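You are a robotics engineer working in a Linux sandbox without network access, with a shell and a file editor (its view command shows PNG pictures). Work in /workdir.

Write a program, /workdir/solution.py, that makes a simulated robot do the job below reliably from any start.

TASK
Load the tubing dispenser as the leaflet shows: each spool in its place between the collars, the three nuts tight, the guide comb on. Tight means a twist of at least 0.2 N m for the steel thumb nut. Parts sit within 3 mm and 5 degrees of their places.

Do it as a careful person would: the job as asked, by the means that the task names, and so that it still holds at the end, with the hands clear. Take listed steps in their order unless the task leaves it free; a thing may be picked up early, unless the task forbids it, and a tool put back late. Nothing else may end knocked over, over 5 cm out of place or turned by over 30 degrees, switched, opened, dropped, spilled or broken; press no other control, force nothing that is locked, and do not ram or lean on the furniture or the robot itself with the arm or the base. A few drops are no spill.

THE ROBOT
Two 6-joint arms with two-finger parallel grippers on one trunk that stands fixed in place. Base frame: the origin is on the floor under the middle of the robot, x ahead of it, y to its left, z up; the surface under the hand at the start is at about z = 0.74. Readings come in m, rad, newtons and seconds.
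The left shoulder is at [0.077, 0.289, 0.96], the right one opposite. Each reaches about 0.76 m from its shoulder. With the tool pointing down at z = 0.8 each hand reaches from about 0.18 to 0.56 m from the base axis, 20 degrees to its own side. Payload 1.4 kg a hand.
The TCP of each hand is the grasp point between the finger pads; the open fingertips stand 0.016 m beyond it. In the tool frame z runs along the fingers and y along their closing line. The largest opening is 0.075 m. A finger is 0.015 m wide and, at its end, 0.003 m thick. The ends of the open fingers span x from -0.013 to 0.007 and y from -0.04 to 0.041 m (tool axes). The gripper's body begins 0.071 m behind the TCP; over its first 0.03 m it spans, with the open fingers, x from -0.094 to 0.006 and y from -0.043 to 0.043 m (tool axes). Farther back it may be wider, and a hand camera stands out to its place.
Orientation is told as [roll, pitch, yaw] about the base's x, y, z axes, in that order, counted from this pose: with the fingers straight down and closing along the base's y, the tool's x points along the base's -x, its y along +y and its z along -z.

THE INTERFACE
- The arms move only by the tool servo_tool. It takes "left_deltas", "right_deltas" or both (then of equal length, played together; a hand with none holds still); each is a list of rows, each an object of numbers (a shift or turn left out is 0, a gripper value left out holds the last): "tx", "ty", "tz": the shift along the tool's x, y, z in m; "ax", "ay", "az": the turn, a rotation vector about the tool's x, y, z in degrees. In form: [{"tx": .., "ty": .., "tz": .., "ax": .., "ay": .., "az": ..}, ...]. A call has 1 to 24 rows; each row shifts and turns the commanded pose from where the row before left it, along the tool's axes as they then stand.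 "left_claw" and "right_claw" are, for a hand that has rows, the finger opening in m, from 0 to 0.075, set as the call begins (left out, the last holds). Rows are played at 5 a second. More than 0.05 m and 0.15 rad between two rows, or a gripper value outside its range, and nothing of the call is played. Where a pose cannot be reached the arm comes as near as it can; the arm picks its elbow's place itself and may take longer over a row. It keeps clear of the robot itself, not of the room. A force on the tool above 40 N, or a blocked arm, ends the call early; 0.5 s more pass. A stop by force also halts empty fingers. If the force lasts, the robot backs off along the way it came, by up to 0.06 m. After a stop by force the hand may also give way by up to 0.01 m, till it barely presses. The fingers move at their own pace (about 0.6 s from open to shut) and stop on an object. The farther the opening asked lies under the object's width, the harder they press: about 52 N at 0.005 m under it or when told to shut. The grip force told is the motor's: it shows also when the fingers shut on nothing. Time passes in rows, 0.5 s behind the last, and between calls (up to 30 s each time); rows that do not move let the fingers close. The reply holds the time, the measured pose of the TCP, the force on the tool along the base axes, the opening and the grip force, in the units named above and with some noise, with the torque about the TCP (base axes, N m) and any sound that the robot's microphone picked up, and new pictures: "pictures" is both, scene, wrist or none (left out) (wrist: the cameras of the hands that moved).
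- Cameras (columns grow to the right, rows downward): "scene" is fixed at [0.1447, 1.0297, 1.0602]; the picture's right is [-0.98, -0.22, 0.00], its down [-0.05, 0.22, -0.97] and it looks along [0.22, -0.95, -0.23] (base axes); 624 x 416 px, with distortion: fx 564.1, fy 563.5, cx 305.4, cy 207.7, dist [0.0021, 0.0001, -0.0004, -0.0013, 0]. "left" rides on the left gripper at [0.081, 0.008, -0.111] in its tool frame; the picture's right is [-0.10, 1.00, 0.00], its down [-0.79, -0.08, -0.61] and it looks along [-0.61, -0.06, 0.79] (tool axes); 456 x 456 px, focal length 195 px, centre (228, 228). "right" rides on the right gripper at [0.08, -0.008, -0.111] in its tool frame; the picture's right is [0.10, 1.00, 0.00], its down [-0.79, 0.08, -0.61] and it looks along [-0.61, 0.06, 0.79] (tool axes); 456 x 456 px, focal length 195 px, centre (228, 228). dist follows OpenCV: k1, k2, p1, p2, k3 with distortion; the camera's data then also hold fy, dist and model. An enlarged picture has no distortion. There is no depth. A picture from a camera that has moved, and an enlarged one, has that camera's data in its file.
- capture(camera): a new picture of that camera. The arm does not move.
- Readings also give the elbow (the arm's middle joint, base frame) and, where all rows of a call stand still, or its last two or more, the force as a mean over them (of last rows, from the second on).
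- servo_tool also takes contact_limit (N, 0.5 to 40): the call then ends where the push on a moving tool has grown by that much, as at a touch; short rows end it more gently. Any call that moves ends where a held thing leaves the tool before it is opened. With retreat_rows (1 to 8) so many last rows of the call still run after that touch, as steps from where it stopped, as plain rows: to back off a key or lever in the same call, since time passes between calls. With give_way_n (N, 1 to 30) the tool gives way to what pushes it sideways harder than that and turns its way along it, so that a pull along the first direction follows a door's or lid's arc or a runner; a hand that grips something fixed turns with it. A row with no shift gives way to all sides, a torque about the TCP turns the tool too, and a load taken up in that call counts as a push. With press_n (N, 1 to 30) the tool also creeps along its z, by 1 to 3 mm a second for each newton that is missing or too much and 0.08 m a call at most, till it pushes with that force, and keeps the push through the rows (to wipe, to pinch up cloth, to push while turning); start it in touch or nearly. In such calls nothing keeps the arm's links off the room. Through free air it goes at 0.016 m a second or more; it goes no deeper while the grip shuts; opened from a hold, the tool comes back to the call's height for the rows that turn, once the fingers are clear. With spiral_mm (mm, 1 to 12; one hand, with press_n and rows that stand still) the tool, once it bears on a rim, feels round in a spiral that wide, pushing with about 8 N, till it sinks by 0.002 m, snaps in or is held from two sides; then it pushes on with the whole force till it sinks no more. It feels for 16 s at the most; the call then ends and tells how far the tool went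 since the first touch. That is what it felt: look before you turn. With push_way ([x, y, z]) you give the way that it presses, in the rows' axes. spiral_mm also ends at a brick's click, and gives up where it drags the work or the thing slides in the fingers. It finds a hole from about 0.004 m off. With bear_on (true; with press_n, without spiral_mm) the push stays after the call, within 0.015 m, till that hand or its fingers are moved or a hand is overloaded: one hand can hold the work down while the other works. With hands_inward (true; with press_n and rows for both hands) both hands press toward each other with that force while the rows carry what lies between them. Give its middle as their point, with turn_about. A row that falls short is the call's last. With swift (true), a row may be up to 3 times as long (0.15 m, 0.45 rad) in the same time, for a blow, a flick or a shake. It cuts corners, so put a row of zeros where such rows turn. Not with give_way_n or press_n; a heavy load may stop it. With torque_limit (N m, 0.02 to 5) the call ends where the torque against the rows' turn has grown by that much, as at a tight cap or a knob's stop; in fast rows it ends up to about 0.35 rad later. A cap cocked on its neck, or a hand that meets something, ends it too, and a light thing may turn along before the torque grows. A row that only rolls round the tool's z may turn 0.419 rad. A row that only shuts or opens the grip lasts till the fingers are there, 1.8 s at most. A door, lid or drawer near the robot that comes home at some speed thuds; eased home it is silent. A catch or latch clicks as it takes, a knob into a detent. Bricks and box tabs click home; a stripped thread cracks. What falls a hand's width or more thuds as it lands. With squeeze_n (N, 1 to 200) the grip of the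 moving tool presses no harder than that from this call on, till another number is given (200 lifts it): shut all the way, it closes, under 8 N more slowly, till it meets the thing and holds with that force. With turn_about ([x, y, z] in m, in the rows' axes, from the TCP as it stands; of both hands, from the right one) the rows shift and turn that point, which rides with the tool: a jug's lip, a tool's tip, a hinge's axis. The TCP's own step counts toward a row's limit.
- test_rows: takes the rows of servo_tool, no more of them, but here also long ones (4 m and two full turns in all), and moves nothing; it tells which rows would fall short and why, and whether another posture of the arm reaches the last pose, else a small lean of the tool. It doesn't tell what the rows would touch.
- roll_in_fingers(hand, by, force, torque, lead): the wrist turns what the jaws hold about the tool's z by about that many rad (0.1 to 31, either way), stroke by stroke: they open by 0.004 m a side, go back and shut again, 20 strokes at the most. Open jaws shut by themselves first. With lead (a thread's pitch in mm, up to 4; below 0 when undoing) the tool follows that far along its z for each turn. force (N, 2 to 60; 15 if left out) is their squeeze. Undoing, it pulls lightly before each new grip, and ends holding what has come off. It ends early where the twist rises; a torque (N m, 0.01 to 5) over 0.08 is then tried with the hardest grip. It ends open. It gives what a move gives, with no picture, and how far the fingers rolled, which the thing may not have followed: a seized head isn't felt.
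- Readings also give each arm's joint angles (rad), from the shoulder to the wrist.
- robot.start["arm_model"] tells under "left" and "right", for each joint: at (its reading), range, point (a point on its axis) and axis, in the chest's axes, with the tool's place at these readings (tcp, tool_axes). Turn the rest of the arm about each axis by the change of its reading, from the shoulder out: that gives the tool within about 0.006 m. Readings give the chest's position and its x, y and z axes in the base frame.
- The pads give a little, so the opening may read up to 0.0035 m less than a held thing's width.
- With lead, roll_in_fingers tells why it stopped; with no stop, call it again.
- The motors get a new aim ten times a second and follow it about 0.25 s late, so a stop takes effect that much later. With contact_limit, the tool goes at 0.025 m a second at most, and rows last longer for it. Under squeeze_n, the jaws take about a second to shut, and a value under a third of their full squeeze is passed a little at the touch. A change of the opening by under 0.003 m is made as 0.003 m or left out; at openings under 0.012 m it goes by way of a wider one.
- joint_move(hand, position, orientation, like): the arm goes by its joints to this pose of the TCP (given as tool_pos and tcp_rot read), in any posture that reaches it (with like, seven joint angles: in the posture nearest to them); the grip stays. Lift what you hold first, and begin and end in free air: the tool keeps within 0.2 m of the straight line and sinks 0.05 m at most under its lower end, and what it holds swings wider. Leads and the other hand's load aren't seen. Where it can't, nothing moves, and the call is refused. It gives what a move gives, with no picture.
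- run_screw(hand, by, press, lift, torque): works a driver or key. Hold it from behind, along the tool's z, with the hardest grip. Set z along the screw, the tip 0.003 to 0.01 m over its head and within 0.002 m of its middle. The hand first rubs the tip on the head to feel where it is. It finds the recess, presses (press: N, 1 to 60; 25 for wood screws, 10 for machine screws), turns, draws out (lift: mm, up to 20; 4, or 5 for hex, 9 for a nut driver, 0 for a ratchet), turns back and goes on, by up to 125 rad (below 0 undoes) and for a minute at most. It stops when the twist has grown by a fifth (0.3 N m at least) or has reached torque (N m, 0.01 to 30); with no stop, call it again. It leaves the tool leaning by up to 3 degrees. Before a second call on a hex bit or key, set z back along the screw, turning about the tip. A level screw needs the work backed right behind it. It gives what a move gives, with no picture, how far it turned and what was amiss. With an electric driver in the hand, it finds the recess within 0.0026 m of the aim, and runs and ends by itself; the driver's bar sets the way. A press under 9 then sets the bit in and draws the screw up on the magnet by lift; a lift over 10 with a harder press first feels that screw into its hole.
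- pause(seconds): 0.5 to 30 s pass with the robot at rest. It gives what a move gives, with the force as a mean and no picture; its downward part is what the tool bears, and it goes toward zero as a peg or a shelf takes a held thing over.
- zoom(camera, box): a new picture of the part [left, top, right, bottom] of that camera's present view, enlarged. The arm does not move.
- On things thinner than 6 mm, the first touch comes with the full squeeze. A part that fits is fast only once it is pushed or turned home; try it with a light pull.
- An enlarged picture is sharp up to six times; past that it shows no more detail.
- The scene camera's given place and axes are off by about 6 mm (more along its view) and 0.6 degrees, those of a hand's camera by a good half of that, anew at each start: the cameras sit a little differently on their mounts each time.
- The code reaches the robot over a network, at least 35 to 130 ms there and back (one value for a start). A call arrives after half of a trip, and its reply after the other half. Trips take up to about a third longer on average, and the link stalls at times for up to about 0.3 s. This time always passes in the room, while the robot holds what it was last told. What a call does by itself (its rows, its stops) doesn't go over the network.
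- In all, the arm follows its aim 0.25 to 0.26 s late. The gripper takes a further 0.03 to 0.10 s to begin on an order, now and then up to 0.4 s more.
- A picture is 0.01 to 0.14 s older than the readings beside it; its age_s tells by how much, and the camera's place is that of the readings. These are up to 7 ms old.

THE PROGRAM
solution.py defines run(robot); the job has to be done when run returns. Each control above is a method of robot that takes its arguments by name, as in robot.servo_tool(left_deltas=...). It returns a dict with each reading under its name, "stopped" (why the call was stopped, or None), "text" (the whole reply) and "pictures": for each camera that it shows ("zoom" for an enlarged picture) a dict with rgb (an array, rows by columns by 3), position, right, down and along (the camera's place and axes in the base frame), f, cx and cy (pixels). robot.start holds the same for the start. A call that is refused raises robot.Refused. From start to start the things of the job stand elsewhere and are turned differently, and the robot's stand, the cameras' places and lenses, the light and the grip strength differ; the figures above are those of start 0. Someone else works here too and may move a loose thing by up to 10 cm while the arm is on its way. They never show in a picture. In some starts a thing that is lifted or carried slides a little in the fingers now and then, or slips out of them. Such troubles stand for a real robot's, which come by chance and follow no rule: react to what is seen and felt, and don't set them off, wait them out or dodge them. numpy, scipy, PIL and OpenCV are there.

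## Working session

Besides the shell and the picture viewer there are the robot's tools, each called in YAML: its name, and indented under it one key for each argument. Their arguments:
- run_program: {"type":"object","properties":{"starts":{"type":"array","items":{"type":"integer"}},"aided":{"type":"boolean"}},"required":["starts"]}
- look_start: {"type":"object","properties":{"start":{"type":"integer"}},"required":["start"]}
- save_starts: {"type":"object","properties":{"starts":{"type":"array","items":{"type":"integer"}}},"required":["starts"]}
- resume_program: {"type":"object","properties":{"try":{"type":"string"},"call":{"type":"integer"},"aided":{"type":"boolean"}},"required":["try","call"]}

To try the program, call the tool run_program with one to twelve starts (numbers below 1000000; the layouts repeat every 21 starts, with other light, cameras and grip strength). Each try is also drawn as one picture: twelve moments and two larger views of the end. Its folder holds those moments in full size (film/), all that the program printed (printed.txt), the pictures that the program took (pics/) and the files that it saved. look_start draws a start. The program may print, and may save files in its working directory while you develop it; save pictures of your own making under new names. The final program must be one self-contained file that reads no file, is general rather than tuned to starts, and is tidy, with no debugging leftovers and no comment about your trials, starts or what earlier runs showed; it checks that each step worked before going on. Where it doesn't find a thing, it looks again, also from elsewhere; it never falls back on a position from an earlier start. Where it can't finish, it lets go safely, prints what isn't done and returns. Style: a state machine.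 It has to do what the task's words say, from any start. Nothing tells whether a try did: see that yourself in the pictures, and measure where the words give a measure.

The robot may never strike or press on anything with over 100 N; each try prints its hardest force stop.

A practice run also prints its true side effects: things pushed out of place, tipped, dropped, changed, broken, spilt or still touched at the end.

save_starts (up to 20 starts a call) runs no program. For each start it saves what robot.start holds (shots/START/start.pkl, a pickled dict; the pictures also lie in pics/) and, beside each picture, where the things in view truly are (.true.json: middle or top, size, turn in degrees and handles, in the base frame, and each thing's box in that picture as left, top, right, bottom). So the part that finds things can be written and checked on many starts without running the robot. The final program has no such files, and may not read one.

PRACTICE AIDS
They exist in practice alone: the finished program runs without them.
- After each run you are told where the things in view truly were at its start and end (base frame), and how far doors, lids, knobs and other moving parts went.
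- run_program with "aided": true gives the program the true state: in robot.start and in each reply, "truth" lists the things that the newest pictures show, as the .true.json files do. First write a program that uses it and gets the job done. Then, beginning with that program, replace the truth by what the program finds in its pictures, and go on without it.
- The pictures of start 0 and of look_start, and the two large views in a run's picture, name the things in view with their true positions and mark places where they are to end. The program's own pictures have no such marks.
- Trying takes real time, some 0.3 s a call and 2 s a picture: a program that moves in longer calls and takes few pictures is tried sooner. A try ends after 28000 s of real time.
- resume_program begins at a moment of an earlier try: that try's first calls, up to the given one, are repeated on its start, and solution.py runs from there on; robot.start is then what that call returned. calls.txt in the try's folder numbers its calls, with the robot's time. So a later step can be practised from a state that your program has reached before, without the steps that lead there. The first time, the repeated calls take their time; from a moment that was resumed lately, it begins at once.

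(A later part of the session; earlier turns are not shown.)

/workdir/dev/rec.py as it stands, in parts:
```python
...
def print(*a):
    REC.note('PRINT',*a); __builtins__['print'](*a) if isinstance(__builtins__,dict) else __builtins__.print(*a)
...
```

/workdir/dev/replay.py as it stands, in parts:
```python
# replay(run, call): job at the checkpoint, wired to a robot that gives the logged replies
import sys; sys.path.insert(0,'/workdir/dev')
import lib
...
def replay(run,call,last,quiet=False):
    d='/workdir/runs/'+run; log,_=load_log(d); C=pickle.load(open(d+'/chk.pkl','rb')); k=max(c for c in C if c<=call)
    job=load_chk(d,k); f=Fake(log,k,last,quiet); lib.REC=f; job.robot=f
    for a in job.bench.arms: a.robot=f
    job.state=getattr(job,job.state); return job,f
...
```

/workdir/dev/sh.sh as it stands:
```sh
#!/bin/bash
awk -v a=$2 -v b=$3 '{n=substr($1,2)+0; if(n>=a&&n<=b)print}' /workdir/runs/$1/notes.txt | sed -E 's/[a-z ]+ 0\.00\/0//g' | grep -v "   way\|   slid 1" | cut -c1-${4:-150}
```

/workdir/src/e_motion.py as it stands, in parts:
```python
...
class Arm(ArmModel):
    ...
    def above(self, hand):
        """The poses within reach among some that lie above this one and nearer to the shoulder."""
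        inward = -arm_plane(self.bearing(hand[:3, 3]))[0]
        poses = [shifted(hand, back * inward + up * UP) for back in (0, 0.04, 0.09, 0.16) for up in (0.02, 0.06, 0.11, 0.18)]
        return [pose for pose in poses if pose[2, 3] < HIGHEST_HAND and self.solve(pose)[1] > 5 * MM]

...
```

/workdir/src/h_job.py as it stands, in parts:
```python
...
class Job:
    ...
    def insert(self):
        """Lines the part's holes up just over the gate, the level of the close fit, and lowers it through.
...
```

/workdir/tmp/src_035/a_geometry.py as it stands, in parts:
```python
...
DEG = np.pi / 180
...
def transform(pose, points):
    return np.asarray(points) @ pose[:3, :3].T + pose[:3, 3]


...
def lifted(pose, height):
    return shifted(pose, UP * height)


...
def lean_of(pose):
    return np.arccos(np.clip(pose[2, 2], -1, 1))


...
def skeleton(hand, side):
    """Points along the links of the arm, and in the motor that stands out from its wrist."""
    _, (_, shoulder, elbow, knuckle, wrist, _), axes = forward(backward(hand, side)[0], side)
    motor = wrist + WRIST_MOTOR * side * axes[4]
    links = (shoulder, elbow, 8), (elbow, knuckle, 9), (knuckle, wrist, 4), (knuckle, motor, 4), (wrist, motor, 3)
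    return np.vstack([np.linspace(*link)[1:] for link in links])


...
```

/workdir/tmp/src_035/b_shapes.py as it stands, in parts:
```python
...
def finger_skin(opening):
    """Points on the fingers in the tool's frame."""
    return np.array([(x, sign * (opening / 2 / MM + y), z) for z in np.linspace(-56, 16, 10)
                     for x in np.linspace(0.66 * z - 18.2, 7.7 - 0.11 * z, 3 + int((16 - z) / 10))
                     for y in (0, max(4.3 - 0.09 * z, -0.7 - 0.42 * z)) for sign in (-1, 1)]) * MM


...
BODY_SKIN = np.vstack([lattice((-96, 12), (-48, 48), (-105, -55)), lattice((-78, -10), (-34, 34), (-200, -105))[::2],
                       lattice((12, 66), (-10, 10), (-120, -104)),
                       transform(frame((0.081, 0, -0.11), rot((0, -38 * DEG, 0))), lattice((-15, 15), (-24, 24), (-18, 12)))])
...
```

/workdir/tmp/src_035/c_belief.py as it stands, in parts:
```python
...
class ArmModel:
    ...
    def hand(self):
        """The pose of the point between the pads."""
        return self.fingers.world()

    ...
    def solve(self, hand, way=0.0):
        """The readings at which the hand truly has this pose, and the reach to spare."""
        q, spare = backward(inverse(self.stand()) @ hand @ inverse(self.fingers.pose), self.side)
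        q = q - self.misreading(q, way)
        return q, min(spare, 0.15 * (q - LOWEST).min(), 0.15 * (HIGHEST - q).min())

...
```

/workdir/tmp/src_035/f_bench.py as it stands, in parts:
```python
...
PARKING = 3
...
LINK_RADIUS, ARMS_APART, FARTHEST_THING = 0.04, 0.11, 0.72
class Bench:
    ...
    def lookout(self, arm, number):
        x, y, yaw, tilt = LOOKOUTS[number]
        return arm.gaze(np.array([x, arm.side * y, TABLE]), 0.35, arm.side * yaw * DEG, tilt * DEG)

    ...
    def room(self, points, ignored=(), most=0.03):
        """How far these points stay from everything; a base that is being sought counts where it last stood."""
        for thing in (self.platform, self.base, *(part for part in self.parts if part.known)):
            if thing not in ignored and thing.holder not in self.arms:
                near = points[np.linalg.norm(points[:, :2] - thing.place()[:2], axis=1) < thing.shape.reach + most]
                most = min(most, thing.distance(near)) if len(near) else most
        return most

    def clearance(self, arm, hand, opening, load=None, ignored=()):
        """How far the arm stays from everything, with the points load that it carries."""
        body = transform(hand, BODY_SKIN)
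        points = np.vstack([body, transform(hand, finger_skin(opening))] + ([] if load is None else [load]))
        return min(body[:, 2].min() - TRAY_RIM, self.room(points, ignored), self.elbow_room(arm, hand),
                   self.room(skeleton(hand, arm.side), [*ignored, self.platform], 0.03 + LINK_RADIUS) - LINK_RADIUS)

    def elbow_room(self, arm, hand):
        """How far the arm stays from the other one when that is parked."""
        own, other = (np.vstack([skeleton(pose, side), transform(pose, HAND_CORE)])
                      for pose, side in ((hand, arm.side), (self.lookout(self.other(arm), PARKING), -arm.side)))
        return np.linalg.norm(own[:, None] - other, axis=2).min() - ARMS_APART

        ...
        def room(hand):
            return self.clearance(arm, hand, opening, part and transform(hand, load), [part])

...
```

run_program:
  starts: [66,79,63,64,68,69,72,75,77,80,81,82]
  aided: true

```text
start 66: the program ran to its end; ended at 679 s after 455 calls; force stops 0; side effects: td bar is still touched; picture: runs/036_start66/film.png
truly, at the start (base frame, m): brass foot collar middle [0.421, -0.114, 0.75], turned -76.0 degrees; brass foot collar middle [0.436, -0.174, 0.75], turned -76.0 degrees; brass foot collar middle [0.451, -0.234, 0.75], turned -76.0 degrees; black tubing spool middle [0.437, 0.495, 0.762], turned -30.0 degrees; red tubing spool middle [0.335, 0.425, 0.762], turned 170.0 degrees; blue tubing spool middle [0.524, 0.479, 0.762], turned 10.0 degrees; black spacer middle [0.482, -0.099, 0.753], turned -76.0 degrees; black spacer middle [0.496, -0.16, 0.753], turned -76.0 degrees; black spacer middle [0.511, -0.22, 0.753], turned -76.0 degrees; yellow tubing spool middle [0.508, 0.393, 0.762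], turned -110.0 degrees; green tubing spool middle [0.351, 0.511, 0.762], turned -70.0 degrees; orange tubing spool middle [0.422, 0.409, 0.762], turned -150.0 degrees; white brake collar middle [0.542, -0.085, 0.75], turned -76.0 degrees; white brake collar middle [0.557, -0.145, 0.75], turned -76.0 degrees; white brake collar middle [0.571, -0.205, 0.75], turned -76.0 degrees; top bar middle [0.34, 0.153, 0.746], turned -89.0 degrees
truly, at the end (base frame, m): brass foot collar middle [0.439, 0.257, 0.758], turned -31.0 degrees; brass foot collar middle [0.439, 0.082, 0.758], turned -50.0 degrees; brass foot collar middle [0.439, 0.17, 0.758], turned -41.0 degrees; black tubing spool middle [0.44, 0.258, 0.782], turned -68.0 degrees; red tubing spool middle [0.439, 0.17, 0.782], turned 127.0 degrees; blue tubing spool middle [0.439, 0.082, 0.782], turned -41.0 degrees; black spacer middle [0.439, 0.258, 0.809], turned -39.0 degrees; black spacer middle [0.44, 0.083, 0.809], turned -48.0 degrees; black spacer middle [0.44, 0.17, 0.809], turned -34.0 degrees; yellow tubing spool middle [0.438, 0.258, 0.836], turned -127.0 degrees; green tubing spool middle [0.439, 0.17, 0.836], turned -125.0 degrees; orange tubing spool middle [0.44, 0.082, 0.836], turned 164.0 degrees; white brake collar middle [0.439, 0.258, 0.86], turned -43.0 degrees; white brake collar middle [0.439, 0.082, 0.86], turned -48.0 degrees; white brake collar middle [0.44, 0.17, 0.86], turned -35.0 degrees; top bar middle [0.44, 0.171, 0.873], turned -90.0 degrees
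Step 2: the brass collar is not where it was.
Step 20: the right arm has no clear way.
Step 20: the right arm has no clear way.
Step 20: the right arm has no clear way.
Step 20: the right arm has no clear way.
Step 20: the right arm has no clear way.
Step 20: the right arm has no clear way.
Not done. Not in place: comb. Nuts not tight: 3.
placed 19 tight 0 calls 455 real 1020 s

start 79: the program ran to its end; ended at 1629 s after 824 calls; force stops 0; side effects: none; picture: runs/036_start79/film.png
truly, at the start (base frame, m): brass foot collar middle [0.437, -0.273, 0.75], turned -64.0 degrees; brass foot collar middle [0.464, -0.329, 0.75], turned -64.0 degrees; brass foot collar middle [0.491, -0.384, 0.75], turned -64.0 degrees; black tubing spool middle [0.577, 0.39, 0.762], turned -13.0 degrees; red tubing spool middle [0.5, 0.292, 0.762], turned -173.0 degrees; blue tubing spool middle [0.664, 0.4, 0.762], turned 27.0 degrees; black spacer middle [0.492, -0.246, 0.753], turned -64.0 degrees; black spacer middle [0.52, -0.301, 0.753], turned -64.0 degrees; black spacer middle [0.547, -0.357, 0.753], turned -64.0 degrees; yellow tubing spool middle [0.675, 0.313, 0.762], turned -93.0 degrees; green tubing spool middle [0.49, 0.38, 0.762], turned -53.0 degrees; orange tubing spool middle [0.587, 0.303, 0.762], turned -133.0 degrees; white brake collar middle [0.548, -0.219, 0.75], turned -64.0 degrees; white brake collar middle [0.575, -0.274, 0.75], turned -64.0 degrees; white brake collar middle [0.602, -0.33, 0.75], turned -64.0 degrees; top bar middle [0.47, 0.024, 0.746], turned -96.0 degrees
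truly, at the end (base frame, m): brass foot collar middle [0.59, 0.109, 0.758], turned -41.0 degrees; brass foot collar middle [0.59, 0.021, 0.758], turned -38.0 degrees; brass foot collar middle [0.59, -0.068, 0.758], turned -30.0 degrees; black tubing spool middle [0.59, 0.108, 0.782], turned -41.0 degrees; red tubing spool middle [0.59, 0.02, 0.782], turned 160.0 degrees; blue tubing spool middle [0.59, -0.067, 0.782], turned 3.0 degrees; black spacer middle [0.59, 0.109, 0.809], turned -33.0 degrees; black spacer middle [0.59, 0.021, 0.809], turned -34.0 degrees; black spacer middle [0.589, -0.067, 0.809], turned -34.0 degrees; yellow tubing spool middle [0.589, 0.108, 0.836], turned -114.0 degrees; green tubing spool middle [0.59, 0.021, 0.836], turned -92.0 degrees; orange tubing spool middle [0.59, -0.067, 0.836], turned -168.0 degrees; white brake collar middle [0.589, 0.108, 0.86], turned -30.0 degrees; white brake collar middle [0.59, 0.02, 0.86], turned -37.0 degrees; white brake collar middle [0.59, -0.068, 0.86], turned -38.0 degrees; top bar middle [0.589, 0.021, 0.873], turned -91.0 degrees
Step 6: the spool does not go on.
Step 16: the left hand does not get to its goal.
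The dispenser is loaded.
placed 20 tight 3 calls 824 real 2239 s

start 63: the program ran to its end; ended at 1491 s after 661 calls; force stops 0; side effects: none; picture: runs/036_start63/film.png
truly, at the start (base frame, m): brass foot collar middle [0.287, -0.171, 0.75], turned -86.0 degrees; brass foot collar middle [0.291, -0.232, 0.75], turned -86.0 degrees; brass foot collar middle [0.295, -0.294, 0.75], turned -86.0 degrees; black tubing spool middle [0.357, 0.417, 0.762], turned -23.0 degrees; red tubing spool middle [0.265, 0.333, 0.762], turned 177.0 degrees; blue tubing spool middle [0.445, 0.413, 0.762], turned 17.0 degrees; black spacer middle [0.349, -0.166, 0.753], turned -86.0 degrees; black spacer middle [0.353, -0.228, 0.753], turned -86.0 degrees; black spacer middle [0.357, -0.29, 0.753], turned -86.0 degrees; yellow tubing spool middle [0.441, 0.325, 0.762], turned -103.0 degrees; green tubing spool middle [0.269, 0.421, 0.762], turned -63.0 degrees; orange tubing spool middle [0.353, 0.329, 0.762], turned -143.0 degrees; white brake collar middle [0.41, -0.162, 0.75], turned -86.0 degrees; white brake collar middle [0.415, -0.224, 0.75], turned -86.0 degrees; white brake collar middle [0.419, -0.286, 0.75], turned -86.0 degrees; top bar middle [0.276, 0.112, 0.746], turned 95.0 degrees
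truly, at the end (base frame, m): brass foot collar middle [0.389, 0.158, 0.758], turned -45.0 degrees; brass foot collar middle [0.39, 0.071, 0.758], turned -56.0 degrees; brass foot collar middle [0.39, -0.018, 0.758], turned 84.0 degrees; black tubing spool middle [0.39, 0.159, 0.782], turned -67.0 degrees; red tubing spool middle [0.39, 0.07, 0.782], turned 82.0 degrees; blue tubing spool middle [0.39, -0.018, 0.782], turned -43.0 degrees; black spacer middle [0.39, 0.158, 0.809], turned -48.0 degrees; black spacer middle [0.389, 0.07, 0.809], turned -53.0 degrees; black spacer middle [0.39, -0.018, 0.809], turned -48.0 degrees; yellow tubing spool middle [0.39, 0.158, 0.836], turned -129.0 degrees; green tubing spool middle [0.39, 0.07, 0.836], turned -157.0 degrees; orange tubing spool middle [0.39, -0.018, 0.836], turned 167.0 degrees; white brake collar middle [0.39, 0.158, 0.86], turned -55.0 degrees; white brake collar middle [0.39, 0.07, 0.86], turned -51.0 degrees; white brake collar middle [0.39, -0.018, 0.86], turned -49.0 degrees; top bar middle [0.39, 0.07, 0.873], turned 90.0 degrees
Step 3: the right arm was stopped in row 5 (right hand): the held thing left the tool; the commanded pose is now the measured one.
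The dispenser is loaded.
placed 20 tight 3 calls 661 real 2027 s

start 64: the program ran to its end; ended at 1545 s after 719 calls; force stops 0; side effects: none; picture: runs/036_start64/film.png
truly, at the start (base frame, m): brass foot collar middle [0.385, -0.141, 0.75], turned -98.0 degrees; brass foot collar middle [0.376, -0.202, 0.75], turned -98.0 degrees; brass foot collar middle [0.367, -0.264, 0.75], turned -98.0 degrees; black tubing spool middle [0.392, 0.416, 0.762], turned 4.0 degrees; red tubing spool middle [0.347, 0.3, 0.762], turned -156.0 degrees; blue tubing spool middle [0.472, 0.451, 0.762], turned 44.0 degrees; black spacer middle [0.446, -0.15, 0.753], turned -98.0 degrees; black spacer middle [0.437, -0.211, 0.753], turned -98.0 degrees; black spacer middle [0.428, -0.273, 0.753], turned -98.0 degrees; yellow tubing spool middle [0.508, 0.371, 0.762], turned -76.0 degrees; green tubing spool middle [0.311, 0.381, 0.762], turned -36.0 degrees; orange tubing spool middle [0.427, 0.335, 0.762], turned -116.0 degrees; white brake collar middle [0.508, -0.159, 0.75], turned -98.0 degrees; white brake collar middle [0.499, -0.22, 0.75], turned -98.0 degrees; white brake collar middle [0.49, -0.282, 0.75], turned -98.0 degrees; top bar middle [0.285, 0.059, 0.746], turned -86.0 degrees
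truly, at the end (base frame, m): brass foot collar middle [0.438, 0.158, 0.758], turned -65.0 degrees; brass foot collar middle [0.439, 0.07, 0.758], turned -72.0 degrees; brass foot collar middle [0.439, -0.018, 0.758], turned -77.0 degrees; black tubing spool middle [0.438, 0.157, 0.782], turned -39.0 degrees; red tubing spool middle [0.438, 0.07, 0.782], turned 172.0 degrees; blue tubing spool middle [0.439, -0.018, 0.782], turned -16.0 degrees; black spacer middle [0.438, 0.158, 0.809], turned -69.0 degrees; black spacer middle [0.439, 0.07, 0.809], turned -68.0 degrees; black spacer middle [0.439, -0.018, 0.809], turned -67.0 degrees; yellow tubing spool middle [0.438, 0.157, 0.836], turned -105.0 degrees; green tubing spool middle [0.439, 0.07, 0.836], turned -104.0 degrees; orange tubing spool middle [0.439, -0.018, 0.836], turned -162.0 degrees; white brake collar middle [0.438, 0.158, 0.86], turned -64.0 degrees; white brake collar middle [0.439, -0.018, 0.86], turned -78.0 degrees; white brake collar middle [0.439, 0.069, 0.86], turned -57.0 degrees; top bar middle [0.438, 0.07, 0.873], turned -90.0 degrees
Step 4: the spool is not where it was.
Step 4: the spool's colour is not to be made out.
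Step 4: no black spool is to be found.
The dispenser is loaded.
placed 20 tight 3 calls 719 real 2055 s

start 68: the program ran to its end; ended at 1412 s after 646 calls; force stops 0; side effects: none; picture: runs/036_start68/film.png
truly, at the start (base frame, m): brass foot collar middle [0.416, -0.252, 0.75], turned -80.0 degrees; brass foot collar middle [0.426, -0.313, 0.75], turned -80.0 degrees; brass foot collar middle [0.437, -0.374, 0.75], turned -80.0 degrees; black tubing spool middle [0.529, 0.414, 0.762], turned -10.0 degrees; red tubing spool middle [0.458, 0.312, 0.762], turned -170.0 degrees; blue tubing spool middle [0.616, 0.429, 0.762], turned 30.0 degrees; black spacer middle [0.477, -0.241, 0.753], turned -80.0 degrees; black spacer middle [0.487, -0.302, 0.753], turned -80.0 degrees; black spacer middle [0.498, -0.364, 0.753], turned -80.0 degrees; yellow tubing spool middle [0.631, 0.342, 0.762], turned -90.0 degrees; green tubing spool middle [0.443, 0.398, 0.762], turned -50.0 degrees; orange tubing spool middle [0.545, 0.327, 0.762], turned -130.0 degrees; white brake collar middle [0.538, -0.231, 0.75], turned -80.0 degrees; white brake collar middle [0.548, -0.292, 0.75], turned -80.0 degrees; white brake collar middle [0.559, -0.353, 0.75], turned -80.0 degrees; top bar middle [0.42, 0.043, 0.746], turned 78.0 degrees
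truly, at the end (base frame, m): brass foot collar middle [0.536, 0.02, 0.758], turned -40.0 degrees; brass foot collar middle [0.538, -0.067, 0.758], turned -41.0 degrees; black tubing spool middle [0.534, 0.108, 0.782], turned -41.0 degrees; red tubing spool middle [0.536, 0.02, 0.782], turned 161.0 degrees; blue tubing spool middle [0.538, -0.068, 0.782], turned -39.0 degrees; black spacer middle [0.534, 0.108, 0.809], turned -46.0 degrees; black spacer middle [0.536, 0.021, 0.809], turned -44.0 degrees; black spacer middle [0.539, -0.067, 0.809], turned -43.0 degrees; yellow tubing spool middle [0.534, 0.108, 0.836], turned -115.0 degrees; green tubing spool middle [0.536, 0.02, 0.836], turned -93.0 degrees; orange tubing spool middle [0.539, -0.068, 0.836], turned -169.0 degrees; white brake collar middle [0.534, 0.109, 0.86], turned -46.0 degrees; white brake collar middle [0.538, -0.068, 0.86], turned -52.0 degrees; white brake collar middle [0.536, 0.02, 0.86], turned -37.0 degrees; top bar middle [0.536, 0.02, 0.873], turned 91.0 degrees; tube guide comb middle [0.486, 0.019, 0.767], turned -88.0 degrees
The dispenser is loaded.
placed 20 tight 3 calls 646 real 1944 s

start 69: the program ran to its end; ended at 1493 s after 708 calls; force stops 0; side effects: none; picture: runs/036_start69/film.png
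truly, at the start (base frame, m): brass foot collar middle [0.463, -0.094, 0.75], turned -91.0 degrees; brass foot collar middle [0.462, -0.156, 0.75], turned -91.0 degrees; brass foot collar middle [0.46, -0.218, 0.75], turned -91.0 degrees; black tubing spool middle [0.492, 0.474, 0.762], turned -31.0 degrees; red tubing spool middle [0.389, 0.404, 0.762], turned 169.0 degrees; blue tubing spool middle [0.579, 0.458, 0.762], turned 9.0 degrees; black spacer middle [0.525, -0.096, 0.753], turned -91.0 degrees; black spacer middle [0.524, -0.158, 0.753], turned -91.0 degrees; black spacer middle [0.522, -0.22, 0.753], turned -91.0 degrees; yellow tubing spool middle [0.562, 0.371, 0.762], turned -111.0 degrees; green tubing spool middle [0.406, 0.491, 0.762], turned -71.0 degrees; orange tubing spool middle [0.476, 0.388, 0.762], turned -151.0 degrees; white brake collar middle [0.587, -0.097, 0.75], turned -91.0 degrees; white brake collar middle [0.586, -0.159, 0.75], turned -91.0 degrees; white brake collar middle [0.584, -0.221, 0.75], turned -91.0 degrees; top bar middle [0.364, 0.06, 0.746], turned -98.0 degrees
truly, at the end (base frame, m): brass foot collar middle [0.49, 0.208, 0.758], turned -58.0 degrees; brass foot collar middle [0.49, 0.032, 0.758], turned -74.0 degrees; brass foot collar middle [0.49, 0.12, 0.758], turned -67.0 degrees; black tubing spool middle [0.49, 0.208, 0.782], turned -66.0 degrees; red tubing spool middle [0.49, 0.119, 0.782], turned 127.0 degrees; blue tubing spool middle [0.49, 0.033, 0.782], turned -35.0 degrees; black spacer middle [0.49, 0.207, 0.809], turned -62.0 degrees; black spacer middle [0.489, 0.12, 0.809], turned -64.0 degrees; black spacer middle [0.489, 0.032, 0.809], turned -61.0 degrees; yellow tubing spool middle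 [0.489, 0.208, 0.836], turned -132.0 degrees; green tubing spool middle [0.489, 0.12, 0.836], turned -128.0 degrees; orange tubing spool middle [0.489, 0.032, 0.836], turned 164.0 degrees; white brake collar middle [0.49, 0.208, 0.86], turned -78.0 degrees; white brake collar middle [0.489, 0.032, 0.86], turned -69.0 degrees; white brake collar middle [0.489, 0.12, 0.86], turned -56.0 degrees; top bar middle [0.49, 0.119, 0.873], turned -90.0 degrees
Step 4: the spool's colour is not to be made out.
Step 19: there is no clear way to the nut.
Step 19: no nut is to be found.
The dispenser is loaded.
placed 20 tight 3 calls 708 real 2007 s

start 72: the program ran to its end; ended at 1530 s after 765 calls; force stops 0; side effects: none; picture: runs/036_start72/film.png
truly, at the start (base frame, m): brass foot collar middle [0.498, -0.128, 0.75], turned -109.0 degrees; brass foot collar middle [0.478, -0.187, 0.75], turned -109.0 degrees; brass foot collar middle [0.459, -0.246, 0.75], turned -109.0 degrees; black tubing spool middle [0.485, 0.445, 0.762], turned -29.0 degrees; red tubing spool middle [0.384, 0.371, 0.762], turned 171.0 degrees; blue tubing spool middle [0.572, 0.431, 0.762], turned 11.0 degrees; black spacer middle [0.557, -0.148, 0.753], turned -109.0 degrees; black spacer middle [0.537, -0.207, 0.753], turned -109.0 degrees; black spacer middle [0.517, -0.266, 0.753], turned -109.0 degrees; yellow tubing spool middle [0.558, 0.344, 0.762], turned -109.0 degrees; green tubing spool middle [0.398, 0.458, 0.762], turned -69.0 degrees; orange tubing spool middle [0.471, 0.358, 0.762], turned -149.0 degrees; white brake collar middle [0.616, -0.168, 0.75], turned -109.0 degrees; white brake collar middle [0.596, -0.227, 0.75], turned -109.0 degrees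; white brake collar middle [0.576, -0.285, 0.75], turned -109.0 degrees; top bar middle [0.422, 0.113, 0.746], turned -95.0 degrees
truly, at the end (base frame, m): brass foot collar middle [0.54, 0.12, 0.758], turned -86.0 degrees; brass foot collar middle [0.54, 0.207, 0.758], turned -76.0 degrees; brass foot collar middle [0.54, 0.032, 0.758], turned -78.0 degrees; black tubing spool middle [0.54, 0.208, 0.782], turned -59.0 degrees; red tubing spool middle [0.54, 0.12, 0.782], turned 137.0 degrees; blue tubing spool middle [0.54, 0.032, 0.782], turned -33.0 degrees; black spacer middle [0.54, 0.208, 0.809], turned -77.0 degrees; black spacer middle [0.54, 0.12, 0.809], turned -77.0 degrees; black spacer middle [0.54, 0.032, 0.809], turned -77.0 degrees; yellow tubing spool middle [0.54, 0.208, 0.836], turned -124.0 degrees; green tubing spool middle [0.54, 0.12, 0.836], turned -116.0 degrees; orange tubing spool middle [0.539, 0.032, 0.836], turned 174.0 degrees; white brake collar middle [0.54, 0.12, 0.86], turned -81.0 degrees; white brake collar middle [0.539, 0.032, 0.86], turned -94.0 degrees; white brake collar middle [0.54, 0.208, 0.86], turned -31.0 degrees; top bar middle [0.54, 0.119, 0.873], turned -90.0 degrees
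Step 15: the white collar is not where it was.
The dispenser is loaded.
placed 20 tight 3 calls 765 real 2006 s

start 75: the program ran to its end; ended at 1445 s after 709 calls; force stops 0; side effects: none; picture: runs/036_start75/film.png
truly, at the start (base frame, m): brass foot collar middle [0.457, -0.225, 0.75], turned -70.0 degrees; brass foot collar middle [0.478, -0.283, 0.75], turned -70.0 degrees; brass foot collar middle [0.499, -0.341, 0.75], turned -70.0 degrees; black tubing spool middle [0.442, 0.377, 0.762], turned -17.0 degrees; red tubing spool middle [0.359, 0.284, 0.762], turned -177.0 degrees; blue tubing spool middle [0.53, 0.382, 0.762], turned 23.0 degrees; black spacer middle [0.515, -0.204, 0.753], turned -70.0 degrees; black spacer middle [0.536, -0.262, 0.753], turned -70.0 degrees; black spacer middle [0.557, -0.32, 0.753], turned -70.0 degrees; yellow tubing spool middle [0.535, 0.295, 0.762], turned -97.0 degrees; green tubing spool middle [0.354, 0.372, 0.762], turned -57.0 degrees; orange tubing spool middle [0.447, 0.289, 0.762], turned -137.0 degrees; white brake collar middle [0.574, -0.183, 0.75], turned -70.0 degrees; white brake collar middle [0.595, -0.241, 0.75], turned -70.0 degrees; white brake collar middle [0.615, -0.299, 0.75], turned -70.0 degrees; top bar middle [0.346, 0.059, 0.746], turned -88.0 degrees
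truly, at the end (base frame, m): brass foot collar middle [0.49, 0.158, 0.758], turned -43.0 degrees; brass foot collar middle [0.49, 0.07, 0.758], turned -28.0 degrees; brass foot collar middle [0.49, -0.018, 0.758], turned 8.0 degrees; black tubing spool middle [0.49, 0.158, 0.782], turned -47.0 degrees; red tubing spool middle [0.49, 0.069, 0.782], turned 159.0 degrees; blue tubing spool middle [0.49, -0.019, 0.782], turned -21.0 degrees; black spacer middle [0.49, 0.158, 0.809], turned -33.0 degrees; black spacer middle [0.491, 0.07, 0.809], turned -30.0 degrees; black spacer middle [0.49, -0.018, 0.809], turned -34.0 degrees; yellow tubing spool middle [0.49, 0.158, 0.836], turned -115.0 degrees; green tubing spool middle [0.491, 0.07, 0.836], turned -99.0 degrees; orange tubing spool middle [0.49, -0.018, 0.836], turned -172.0 degrees; white brake collar middle [0.49, 0.158, 0.86], turned -34.0 degrees; white brake collar middle [0.49, 0.07, 0.86], turned -35.0 degrees; white brake collar middle [0.49, -0.018, 0.86], turned -35.0 degrees; top bar middle [0.49, 0.07, 0.873], turned -91.0 degrees
Step 3: the right arm was stopped in row 5 (right hand): the held thing left the tool; the commanded pose is now the measured one.
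Step 18: there is no clear way to the nut.
The dispenser is loaded.
placed 20 tight 3 calls 709 real 1959 s

start 77: the program ran to its end; ended at 1460 s after 690 calls; force stops 0; side effects: none; picture: runs/036_start77/film.png
truly, at the start (base frame, m): brass foot collar middle [0.504, -0.204, 0.75], turned -88.0 degrees; brass foot collar middle [0.506, -0.266, 0.75], turned -88.0 degrees; brass foot collar middle [0.508, -0.328, 0.75], turned -88.0 degrees; black tubing spool middle [0.501, 0.416, 0.762], turned -16.0 degrees; red tubing spool middle [0.419, 0.322, 0.762], turned -176.0 degrees; blue tubing spool middle [0.588, 0.422, 0.762], turned 24.0 degrees; black spacer middle [0.566, -0.202, 0.753], turned -88.0 degrees; black spacer middle [0.568, -0.264, 0.753], turned -88.0 degrees; black spacer middle [0.57, -0.326, 0.753], turned -88.0 degrees; yellow tubing spool middle [0.594, 0.334, 0.762], turned -96.0 degrees; green tubing spool middle [0.413, 0.41, 0.762], turned -56.0 degrees; orange tubing spool middle [0.506, 0.328, 0.762], turned -136.0 degrees; white brake collar middle [0.628, -0.2, 0.75], turned -88.0 degrees; white brake collar middle [0.63, -0.262, 0.75], turned -88.0 degrees; white brake collar middle [0.632, -0.324, 0.75], turned -88.0 degrees; top bar middle [0.416, 0.111, 0.746], turned 92.0 degrees
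truly, at the end (base frame, m): brass foot collar middle [0.535, 0.158, 0.758], turned -51.0 degrees; brass foot collar middle [0.539, -0.018, 0.758], turned -60.0 degrees; brass foot collar middle [0.536, 0.07, 0.758], turned -29.0 degrees; black tubing spool middle [0.534, 0.157, 0.782], turned -47.0 degrees; red tubing spool middle [0.536, 0.07, 0.782], turned 158.0 degrees; blue tubing spool middle [0.538, -0.018, 0.782], turned -22.0 degrees; black spacer middle [0.534, 0.158, 0.809], turned -58.0 degrees; black spacer middle [0.538, -0.018, 0.809], turned -60.0 degrees; black spacer middle [0.536, 0.07, 0.809], turned -47.0 degrees; yellow tubing spool middle [0.534, 0.157, 0.836], turned -115.0 degrees; green tubing spool middle [0.537, 0.07, 0.836], turned -99.0 degrees; orange tubing spool middle [0.538, -0.018, 0.836], turned -172.0 degrees; white brake collar middle [0.537, 0.07, 0.86], turned -60.0 degrees; white brake collar middle [0.538, -0.018, 0.86], turned -59.0 degrees; white brake collar middle [0.534, 0.158, 0.86], turned -41.0 degrees; top bar middle [0.536, 0.07, 0.873], turned 91.0 degrees
Step 2: the right arm was stopped in row 5 (right hand): the held thing left the tool; the commanded pose is now the measured one.
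The dispenser is loaded.
placed 20 tight 3 calls 690 real 1975 s

start 80: the program ran to its end; ended at 1392 s after 640 calls; force stops 0; side effects: none; picture: runs/036_start80/film.png
truly, at the start (base frame, m): brass foot collar middle [0.439, -0.273, 0.75], turned -77.0 degrees; brass foot collar middle [0.453, -0.334, 0.75], turned -77.0 degrees; brass foot collar middle [0.467, -0.394, 0.75], turned -77.0 degrees; black tubing spool middle [0.428, 0.374, 0.762], turned -11.0 degrees; red tubing spool middle [0.354, 0.273, 0.762], turned -171.0 degrees; blue tubing spool middle [0.515, 0.387, 0.762], turned 29.0 degrees; black spacer middle [0.5, -0.26, 0.753], turned -77.0 degrees; black spacer middle [0.514, -0.32, 0.753], turned -77.0 degrees; black spacer middle [0.527, -0.381, 0.753], turned -77.0 degrees; yellow tubing spool middle [0.528, 0.3, 0.762], turned -91.0 degrees; green tubing spool middle [0.341, 0.36, 0.762], turned -51.0 degrees; orange tubing spool middle [0.441, 0.287, 0.762], turned -131.0 degrees; white brake collar middle [0.56, -0.246, 0.75], turned -77.0 degrees; white brake collar middle [0.574, -0.307, 0.75], turned -77.0 degrees; white brake collar middle [0.588, -0.367, 0.75], turned -77.0 degrees; top bar middle [0.36, 0.073, 0.746], turned -96.0 degrees
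truly, at the end (base frame, m): brass foot collar middle [0.489, 0.02, 0.758], turned -34.0 degrees; black tubing spool middle [0.489, 0.107, 0.782], turned -46.0 degrees; red tubing spool middle [0.49, 0.02, 0.782], turned 161.0 degrees; blue tubing spool middle [0.489, -0.068, 0.782], turned -23.0 degrees; black spacer middle [0.49, 0.108, 0.809], turned -39.0 degrees; black spacer middle [0.489, 0.02, 0.809], turned -37.0 degrees; black spacer middle [0.489, -0.068, 0.809], turned -39.0 degrees; yellow tubing spool middle [0.49, 0.107, 0.836], turned -116.0 degrees; green tubing spool middle [0.489, 0.019, 0.836], turned -96.0 degrees; orange tubing spool middle [0.489, -0.069, 0.836], turned -169.0 degrees; white brake collar middle [0.49, 0.108, 0.86], turned -39.0 degrees; white brake collar middle [0.49, -0.068, 0.86], turned -48.0 degrees; white brake collar middle [0.489, 0.02, 0.86], turned -33.0 degrees; top bar middle [0.489, 0.02, 0.873], turned -90.0 degrees; tube guide comb middle [0.439, 0.02, 0.767], turned -90.0 degrees; steel thumb nut middle [0.489, 0.02, 0.887], turned 17.0 degrees
Step 20: the right arm was stopped in row 23 (right hand): the held thing left the tool; the commanded pose is now the measured one.
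The dispenser is loaded.
placed 20 tight 3 calls 640 real 1909 s

start 81: the program ran to its end; ended at 1416 s after 670 calls; force stops 0; side effects: none; picture: runs/036_start81/film.png
truly, at the start (base frame, m): brass foot collar middle [0.393, -0.199, 0.75], turned -96.0 degrees; brass foot collar middle [0.386, -0.26, 0.75], turned -96.0 degrees; brass foot collar middle [0.379, -0.322, 0.75], turned -96.0 degrees; black tubing spool middle [0.528, 0.399, 0.762], turned -41.0 degrees; red tubing spool middle [0.415, 0.348, 0.762], turned 159.0 degrees; blue tubing spool middle [0.611, 0.368, 0.762], turned -1.0 degrees; black spacer middle [0.454, -0.206, 0.753], turned -96.0 degrees; black spacer middle [0.448, -0.267, 0.753], turned -96.0 degrees; black spacer middle [0.441, -0.329, 0.753], turned -96.0 degrees; yellow tubing spool middle [0.58, 0.285, 0.762], turned -121.0 degrees; green tubing spool middle [0.446, 0.43, 0.762], turned -81.0 degrees; orange tubing spool middle [0.497, 0.316, 0.762], turned -161.0 degrees; white brake collar middle [0.516, -0.212, 0.75], turned -96.0 degrees; white brake collar middle [0.509, -0.274, 0.75], turned -96.0 degrees; white brake collar middle [0.502, -0.336, 0.75], turned -96.0 degrees; top bar middle [0.431, -0.002, 0.746], turned -95.0 degrees
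truly, at the end (base frame, m): brass foot collar middle [0.537, 0.108, 0.758], turned -61.0 degrees; brass foot collar middle [0.538, 0.02, 0.758], turned -58.0 degrees; black tubing spool middle [0.537, 0.109, 0.782], turned -73.0 degrees; red tubing spool middle [0.538, 0.02, 0.782], turned 128.0 degrees; blue tubing spool middle [0.539, -0.067, 0.782], turned -34.0 degrees; black spacer middle [0.537, 0.108, 0.809], turned -66.0 degrees; black spacer middle [0.539, -0.067, 0.809], turned -75.0 degrees; black spacer middle [0.538, 0.02, 0.809], turned -58.0 degrees; yellow tubing spool middle [0.537, 0.109, 0.836], turned -141.0 degrees; green tubing spool middle [0.538, 0.02, 0.836], turned -128.0 degrees; orange tubing spool middle [0.539, -0.067, 0.836], turned 159.0 degrees; white brake collar middle [0.539, -0.068, 0.86], turned -82.0 degrees; white brake collar middle [0.538, 0.02, 0.86], turned -66.0 degrees; white brake collar middle [0.537, 0.108, 0.86], turned -55.0 degrees; top bar middle [0.538, 0.02, 0.873], turned -90.0 degrees; tube guide comb middle [0.488, 0.02, 0.767], turned -89.0 degrees
Step 17: the right hand does not get to its goal.
The dispenser is loaded.
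placed 20 tight 3 calls 670 real 1942 s

start 82: the program ran to its end; ended at 1639 s after 805 calls; force stops 0; side effects: none; picture: runs/036_start82/film.png
truly, at the start (base frame, m): brass foot collar middle [0.442, -0.069, 0.75], turned -84.0 degrees; brass foot collar middle [0.449, -0.131, 0.75], turned -84.0 degrees; brass foot collar middle [0.456, -0.192, 0.75], turned -84.0 degrees; black tubing spool middle [0.489, 0.547, 0.762], turned -34.0 degrees; red tubing spool middle [0.382, 0.483, 0.762], turned 166.0 degrees; blue tubing spool middle [0.574, 0.525, 0.762], turned 6.0 degrees; black spacer middle [0.504, -0.062, 0.753], turned -84.0 degrees; black spacer middle [0.51, -0.124, 0.753], turned -84.0 degrees; black spacer middle [0.517, -0.186, 0.753], turned -84.0 degrees; yellow tubing spool middle [0.552, 0.44, 0.762], turned -114.0 degrees; green tubing spool middle [0.403, 0.569, 0.762], turned -74.0 degrees; orange tubing spool middle [0.467, 0.462, 0.762], turned -154.0 degrees; white brake collar middle [0.565, -0.056, 0.75], turned -84.0 degrees; white brake collar middle [0.572, -0.117, 0.75], turned -84.0 degrees; white brake collar middle [0.579, -0.179, 0.75], turned -84.0 degrees; top bar middle [0.373, 0.242, 0.746], turned -100.0 degrees
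truly, at the end (base frame, m): brass foot collar middle [0.488, 0.258, 0.758], turned -46.0 degrees; brass foot collar middle [0.489, 0.082, 0.758], turned 178.0 degrees; brass foot collar middle [0.489, 0.17, 0.758], turned -38.0 degrees; black tubing spool middle [0.488, 0.257, 0.782], turned -65.0 degrees; red tubing spool middle [0.488, 0.17, 0.782], turned 120.0 degrees; blue tubing spool middle [0.489, 0.082, 0.782], turned -43.0 degrees; black spacer middle [0.488, 0.258, 0.809], turned -50.0 degrees; black spacer middle [0.489, 0.17, 0.809], turned -58.0 degrees; black spacer middle [0.489, 0.082, 0.809], turned -57.0 degrees; yellow tubing spool middle [0.488, 0.257, 0.836], turned -135.0 degrees; green tubing spool middle [0.489, 0.17, 0.836], turned -128.0 degrees; orange tubing spool middle [0.489, 0.082, 0.836], turned 161.0 degrees; white brake collar middle [0.489, 0.258, 0.86], turned -54.0 degrees; white brake collar middle [0.489, 0.17, 0.86], turned -61.0 degrees; white brake collar middle [0.489, 0.082, 0.86], turned -61.0 degrees; top bar middle [0.488, 0.17, 0.873], turned -90.0 degrees
Step 1: the left arm was stopped in row 8 (left hand): the held thing left the tool; the commanded pose is now the measured one.
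Step 15: the white collar is not where it was.
The dispenser is loaded.
placed 20 tight 3 calls 805 real 2187 s
```

```bash
cd /workdir; grep -n "PRINT" runs/036_start66/notes.txt | head -4; dev/sh.sh 036_start66 425 455 150 | head -60
```

```text
83:[39] PRINT Step 2: the brass collar is not where it was.
686:[448] PRINT Step 20: the right arm has no clear way.
691:[449] PRINT Step 20: the right arm has no clear way.
696:[450] PRINT Step 20: the right arm has no clear way.
[426] == check 17
[427]    fit nut 0.81/63 | 
[427]    confirm nut [81.2]
[427] == choose 18
[427] == approach 18 nut right tilt 35 merit 1.11 seat  lean 0 0.00
[430]    fit nut 0.74/61 | 
[430]    confirm nut [73.7]
[432]    fit nut 0.81/61 | 
[432]    confirm nut [80.7]
[433]    land [1.  1.4] high [-1.5]
[433] == pick 18
[436]    fit nut 0.99/47 | 
[436]    confirm nut [98.6]
[436] == carry 18
[438]    fit base 0.82/149 spool 0.72/220 spool 0.73/184 spool 0.63/65 spool 0.49/93 spool 0.69/65 spool 0.60/99 white collar 0.59/15 white collar 0.6
[438]    confirm base [82.4]
[438] == insert 18
[439]    fit nut 0.98/47 | 
[439]    confirm nut [97.8]
[440]    land [-0.4  0. ] high [0.2]
[440] == start_nut 18
[441]    sunk -0.84 [0.1 0.4] [3.2, 1.7, 1.4]
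[443]    pulled -1.76 0.96 [-0.4, -3.6, -6.2]
[444]    pulled -1.76 0.61 [-1.6, -5.1, -3.9]
[445] == release 18
[447] == check 18
[448]    fit nut 0.66/62 | 
[448]    confirm nut [66.2]
[448] == choose 19
[448] == reach_nut 19
[448] PRINT Step 20: the right arm has no clear way.
[448] == recover 19
[449] == search 19
[449] == choose 19
[449] == reach_nut 19
[449] PRINT Step 20: the right arm has no clear way.
[449] == recover 19
[450] == search 19
[450] == choose 19
[450] == reach_nut 19
[450] PRINT Step 20: the right arm has no clear way.
[450] == recover 19
[451] == search 19
[451] == choose 19
[451] == reach_nut 19
[451] PRINT Step 20: the right arm has no clear way.
[451] == recover 19
[452] == search 19
[452] == choose 19
[452] == reach_nut 19
[452] PRINT Step 20: the right arm has no clear way.
[452] == recover 19
[453] == search 19
[453] == choose 19
[453] == reach_nut 19
[453] PRINT Step 20: the right arm has no clear way.
[453] == give_up 19
[455] PRINT Not done. Not in place: comb. Nuts not tight: 3.
```

```bash
cd /workdir; for r in 63 75 77 82; do echo == $r; n=$(grep -n "STOPPED" runs/036_start$r/notes.txt | head -1 | cut -d: -f1); sed -n "$((n-6)),$((n+14))p" runs/036_start$r/notes.txt | grep -v "   way" | cut -c1-110; done
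```

```text
== 63
[60] == pick 2
[63]    fit brass collar 0.94/101 | 
[63]    confirm brass collar [93.5]
[63]    slid 1 [0.5 0.4]
[63] == carry 2
[64] STOPPED stopped in row 5 (right hand): the held thing left the tool; the commanded pose is now the measur
[64] PRINT Step 3: the right arm was stopped in row 5 (right hand): the held thing left the tool; the commande
[64] == recover 2
[65] == search 2
[67]    fit base 0.80/406 | space 0.38/126
[67]    fit brass collar 0.70/119 | 
[67] == choose 2
[67] == approach 2 brass collar left tilt 50 merit 0.87 seat  lean 0 0.00
[71]    fit brass collar 0.75/105 | space 0.29/74
[71]    confirm brass collar [74.7]
[73]    fit brass collar 0.86/93 | 
== 75
[66] == pick 2
[69]    fit brass collar 0.92/106 | 
[69]    confirm brass collar [92.4]
[69]    slid 1 [0.6 0.6]
[69] == carry 2
[70] STOPPED stopped in row 5 (right hand): the held thing left the tool; the commanded pose is now the measur
[70] PRINT Step 3: the right arm was stopped in row 5 (right hand): the held thing left the tool; the commande
[70] == recover 2
[71] == search 2
[73]    fit base 0.58/62 | space 0.17/135
[73]    fit brass collar 0.74/123 | 
[73]    fit spacer 0.74/134 | 
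[73] == choose 2
[73] == approach 2 brass collar right tilt 45 merit 0.93 seat  lean 0 0.00
[76]    fit brass collar 0.76/135 | 
[76]    confirm brass collar [76.2]
[78]    fit brass collar 0.76/135 | 
== 77
[39]    fit brass collar 0.80/135 | white 0.42/79 white 0.39/104
[39]    confirm brass collar [80.1]
[41]    fit brass collar 0.71/135 | 
[41]    confirm brass collar [70.9]
[42]    land [0.6 0.5] high [-0.3]
[42] == pick 1
[44] STOPPED stopped in row 5 (right hand): the held thing left the tool; the commanded pose is now the measur
[44] PRINT Step 2: the right arm was stopped in row 5 (right hand): the held thing left the tool; the commande
[44] == recover 1
[45] == search 1
[47]    fit  | 
[47]    fit brass collar 0.79/120 | 
[47] == choose 1
[47] == approach 1 brass collar right tilt 45 merit 0.62 seat  lean 0 0.00
[50]    fit brass collar 0.78/135 | 
[50]    confirm brass collar [77.6]
[52]    fit brass collar 0.71/135 | 
[52]    confirm brass collar [70.6]
== 82
[23] == pick 0
[26]    fit brass collar 0.97/105 | 
[26]    confirm brass collar [97.3]
[26]    slid 1 [0.7 0.3]
[26] == carry 0
[27] STOPPED stopped in row 8 (left hand): the held thing left the tool; the commanded pose is now the measure
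[27] SOUND heard: thud
[27] PRINT Step 1: the left arm was stopped in row 8 (left hand): the held thing left the tool; the commanded 
[27] == recover 0
[28] == search 0
[30]    fit base 0.83/219 | 
[30]    fit brass collar 0.68/115 | 
[30] == choose 0
[30] == approach 0 brass collar left tilt 45 merit 0.92 seat  lean 0 0.00
[33]    fit brass collar 0.86/134 | 
[33]    confirm brass collar [86.1]
[35]    fit brass collar 0.84/135 | 
```

```bash
cd /workdir; cat tmp/nw.py; cat > tmp/z5.py <<'E'
import sys; sys.path.insert(0,'/workdir/dev')
from replay import *
job,f=replay('036_start66',448,448)
b=job.bench
for arm in b.arms:
    h=arm.hand(); print(arm.name,h[:3,3]*1000,'tilt',180-lean_of(h)/DEG,'q',arm.q/DEG,'spare',arm.solve(h)[1],'open',arm.opening,'clear',b.clearance(arm,h,arm.opening))
arm=b.arms[0]; h=arm.hand()
for up in (0,0.01,0.02,0.04,0.06,0.11):
    g=lifted(h,up); body=transform(g,BODY_SKIN); fs=transform(g,finger_skin(arm.opening))
    print(up,'spare %.3f'%arm.solve(g)[1],'body %.4f fing %.4f elbow %.4f skel %.4f'%(b.room(body),b.room(fs),b.elbow_room(arm,g),b.room(skeleton(g,arm.side),[b.platform],0.07)-LINK_RADIUS))
print([ (s[:3,3]*1000).round() for s in arm.above(h)])
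print([round(b.clearance(arm,s,arm.opening),4) for s in arm.above(h)])
print('park',b.lookout(arm,PARKING)[:3,3], b.clearance(arm,b.lookout(arm,PARKING),arm.opening))
print(job.plan.arm.name, job.plan.part.kind)
E
python tmp/z5.py; ls runs/036_start66/film | head -20
```

```text
import sys; sys.path.insert(0,'dev')
from replay import *
import lib
run,call=sys.argv[1],int(sys.argv[2])
d='runs/'+run; C=pickle.load(open(d+'/chk.pkl','rb')); print([(k,v[0]) for k,v in C.items() if abs(k-call)<12])
job=load_chk(d,call); lib.REC=Fake(None,0,0,True)
b=job.bench; arm=job.plan.arm; part=arm.load()
start=arm.hand(); goal=job.hand_for(job.goal(job.planner.rise(job.seat()))) if job.plan.aim=='seat' else job.hand_for(lifted(job.plan.goal.pose,HOVER))
load=transform(inverse(start),part.skin())
print('base',b.base.place(),yaw_of(b.base.world())/DEG,'start',start[:3,3],'goal',goal[:3,3], 'q',arm.solve(start),arm.solve(goal))
def parts(hand):
    body=transform(hand,BODY_SKIN)
    def who(p,ign=(),most=0.03):
        r=[(t.distance(p),t.kind) for t in b.obstacles() if t not in ign and t.holder not in b.arms]
        m=min(r); return '%s %.0f'%(m[1],m[0]*1000)
    return 'z %.0f | body %s | fingers %s | load %s | elbow %.0f | links %s | spare %.0f'%((body[:,2].min()-TRAY_RIM)*1000,who(body),who(transform(hand,finger_skin(arm.opening))),who(transform(hand,load)),b.elbow_room(arm,hand)*1000,who(skeleton(hand,arm.side),[b.platform]),arm.solve(hand)[1]*1000)
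print('start',parts(start)); print('goal',parts(goal))
for nm,h in (('s',start),('m',between(start,goal,.5)),('g',goal)):
    for s in arm.above(h): print(nm,s[:3,3],parts(s))
print('direct')
for p in arm.route(start,goal): print(p[:3,3],parts(p))
right [427.99  71.55 899.17] tilt 33.91812789571435 q [ 53.31  67.34  18.26  83.93 124.78  64.51] spare 0.00037421927482339523 open 0.0446 clear 0.0010361115155792834
left [284.23 312.11 977.68] tilt 4.90740513880769 q [ -3.78  -2.13 107.11  73.71  88.81  -4.01] spare 0.037455035274372425 open 0.0452 clear 0.03
0 spare 0.000 body 0.0300 fing 0.0010 elbow 0.0743 skel 0.0300
0.01 spare -0.003 body 0.0300 fing -0.0003 elbow 0.0750 skel 0.0300
0.02 spare -0.007 body 0.0300 fing 0.0016 elbow 0.0770 skel 0.0300
0.04 spare -0.014 body 0.0300 fing 0.0199 elbow 0.0773 skel 0.0300
0.06 spare -0.022 body 0.0300 fing 0.0300 elbow 0.0787 skel 0.0300
0.11 spare -0.046 body 0.0300 fing 0.0300 elbow 0.0899 skel 0.0300
[array([400.,  43., 919.]), array([400.,  43., 959.]), array([365.,   8., 919.]), array([365.,   8., 959.]), array([ 365.,    8., 1009.]), array([315., -42., 919.]), array([315., -42., 959.]), array([ 315.,  -42., 1009.])]
[np.float64(0.0148), 0.03, 0.03, 0.03, 0.03, 0.03, 0.03, 0.03]
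park [ 0.28 -0.31  0.98] 0.03
left nut
00_0s.png
01_27s.png
02_63s.png
03_89s.png
04_125s.png
05_163s.png
06_229s.png
07_285s.png
08_393s.png
09_487s.png
10_640s.png
11_679s.png
```

```bash
cd /workdir; for r in 64 69; do echo == $r; n=$(grep -n "made out" runs/036_start$r/notes.txt | head -1 | cut -d: -f1); sed -n "$((n-16)),$((n+22))p" runs/036_start$r/notes.txt | grep -v "   way" | cut -c1-130; done
```

```text
== 64
[89]    fit spool 0.36/281 | spool 0.15/155 spool 0.14/236 spool 0.11/288 spool 0.04/100
[89]    confirm spool [36.1 32.8]
[89] PRINT Step 4: the spool is not where it was.
[89] == recover 3
[90] == search 3
[92]    fit  | spool 0.23/295
[92]    fit spool 0.47/271 | 
[92] == choose 3
[92] == approach 3 spool left tilt 45 merit 0.96 seat  lean 0 0.00
[95]    fit spool 0.72/225 | spool 0.20/283
[95]    confirm spool [72.4]
[97]    fit spool 0.87/210 | spool 0.21/53
[97]    confirm spool [86.9]
[97] PRINT Step 4: the spool's colour is not to be made out.
[97] == recover 3
[99] == search 3
[101]    fit base 0.49/45 | brass 0.25/4 spool 0.24/296
[103]    fit base 0.65/305 | spool 0.28/294 spool 0.40/249
[105]    fit  | spool 0.25/293 spool 0.37/299
[108]    fit base 0.79/185 | 
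[110]    fit base 0.79/162 | 
[112]    fit base 0.83/251 | 
[114]    fit  | 
[117]    fit base 0.78/521 | spool 0.41/22
[119]    fit base 0.69/457 | spool 0.35/292 spool 0.35/298
== 69
[72]    sunk -11.36 [-0.4  0.3] [-0.6, 0.9, 0.7]
[73]    low 49.50 49.97 [1.2, 0.5, 0.8]
[73] == release 2
[75] == check 2
[76]    fit brass collar 0.87/98 | 
[76]    confirm brass collar [87.2]
[76] == choose 3
[76] == approach 3 spool left tilt 25 merit 1.02 seat  lean 0 0.00
[80]    fit spool 0.08/77 | 
[80]    fit spool 0.64/69 | spool 0.31/292 spool 0.19/116 spool 0.26/258
[80]    confirm spool [ 7.5 60.8]
[82]    fit spool 0.72/33 | spool 0.30/292 spool 0.19/25
[82]    confirm spool [72.1]
[82] PRINT Step 4: the spool's colour is not to be made out.
[82] == recover 3
[84] == search 3
[86]    fit  | 
[88]    fit base 0.91/75 | 
[90]    fit  | 
[90]    fit spool 0.78/297 | 
[90] == choose 3
[90] == approach 3 spool left tilt 40 merit 0.99 seat  lean 0 0.00
[93]    fit spool 0.89/298 | spool 0.21/21 spool 0.42/120
[93]    confirm spool [88.7]
[95]    fit spool 0.87/298 | 
[95]    confirm spool [87.1]
[96]    land [-1.2 -0.8] high [0.6]
[96] == pick 3
[99]    fit spool 0.85/275 | 
[99]    confirm spool [85.]
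[99]    slid 1 [0.2 0.1]
```

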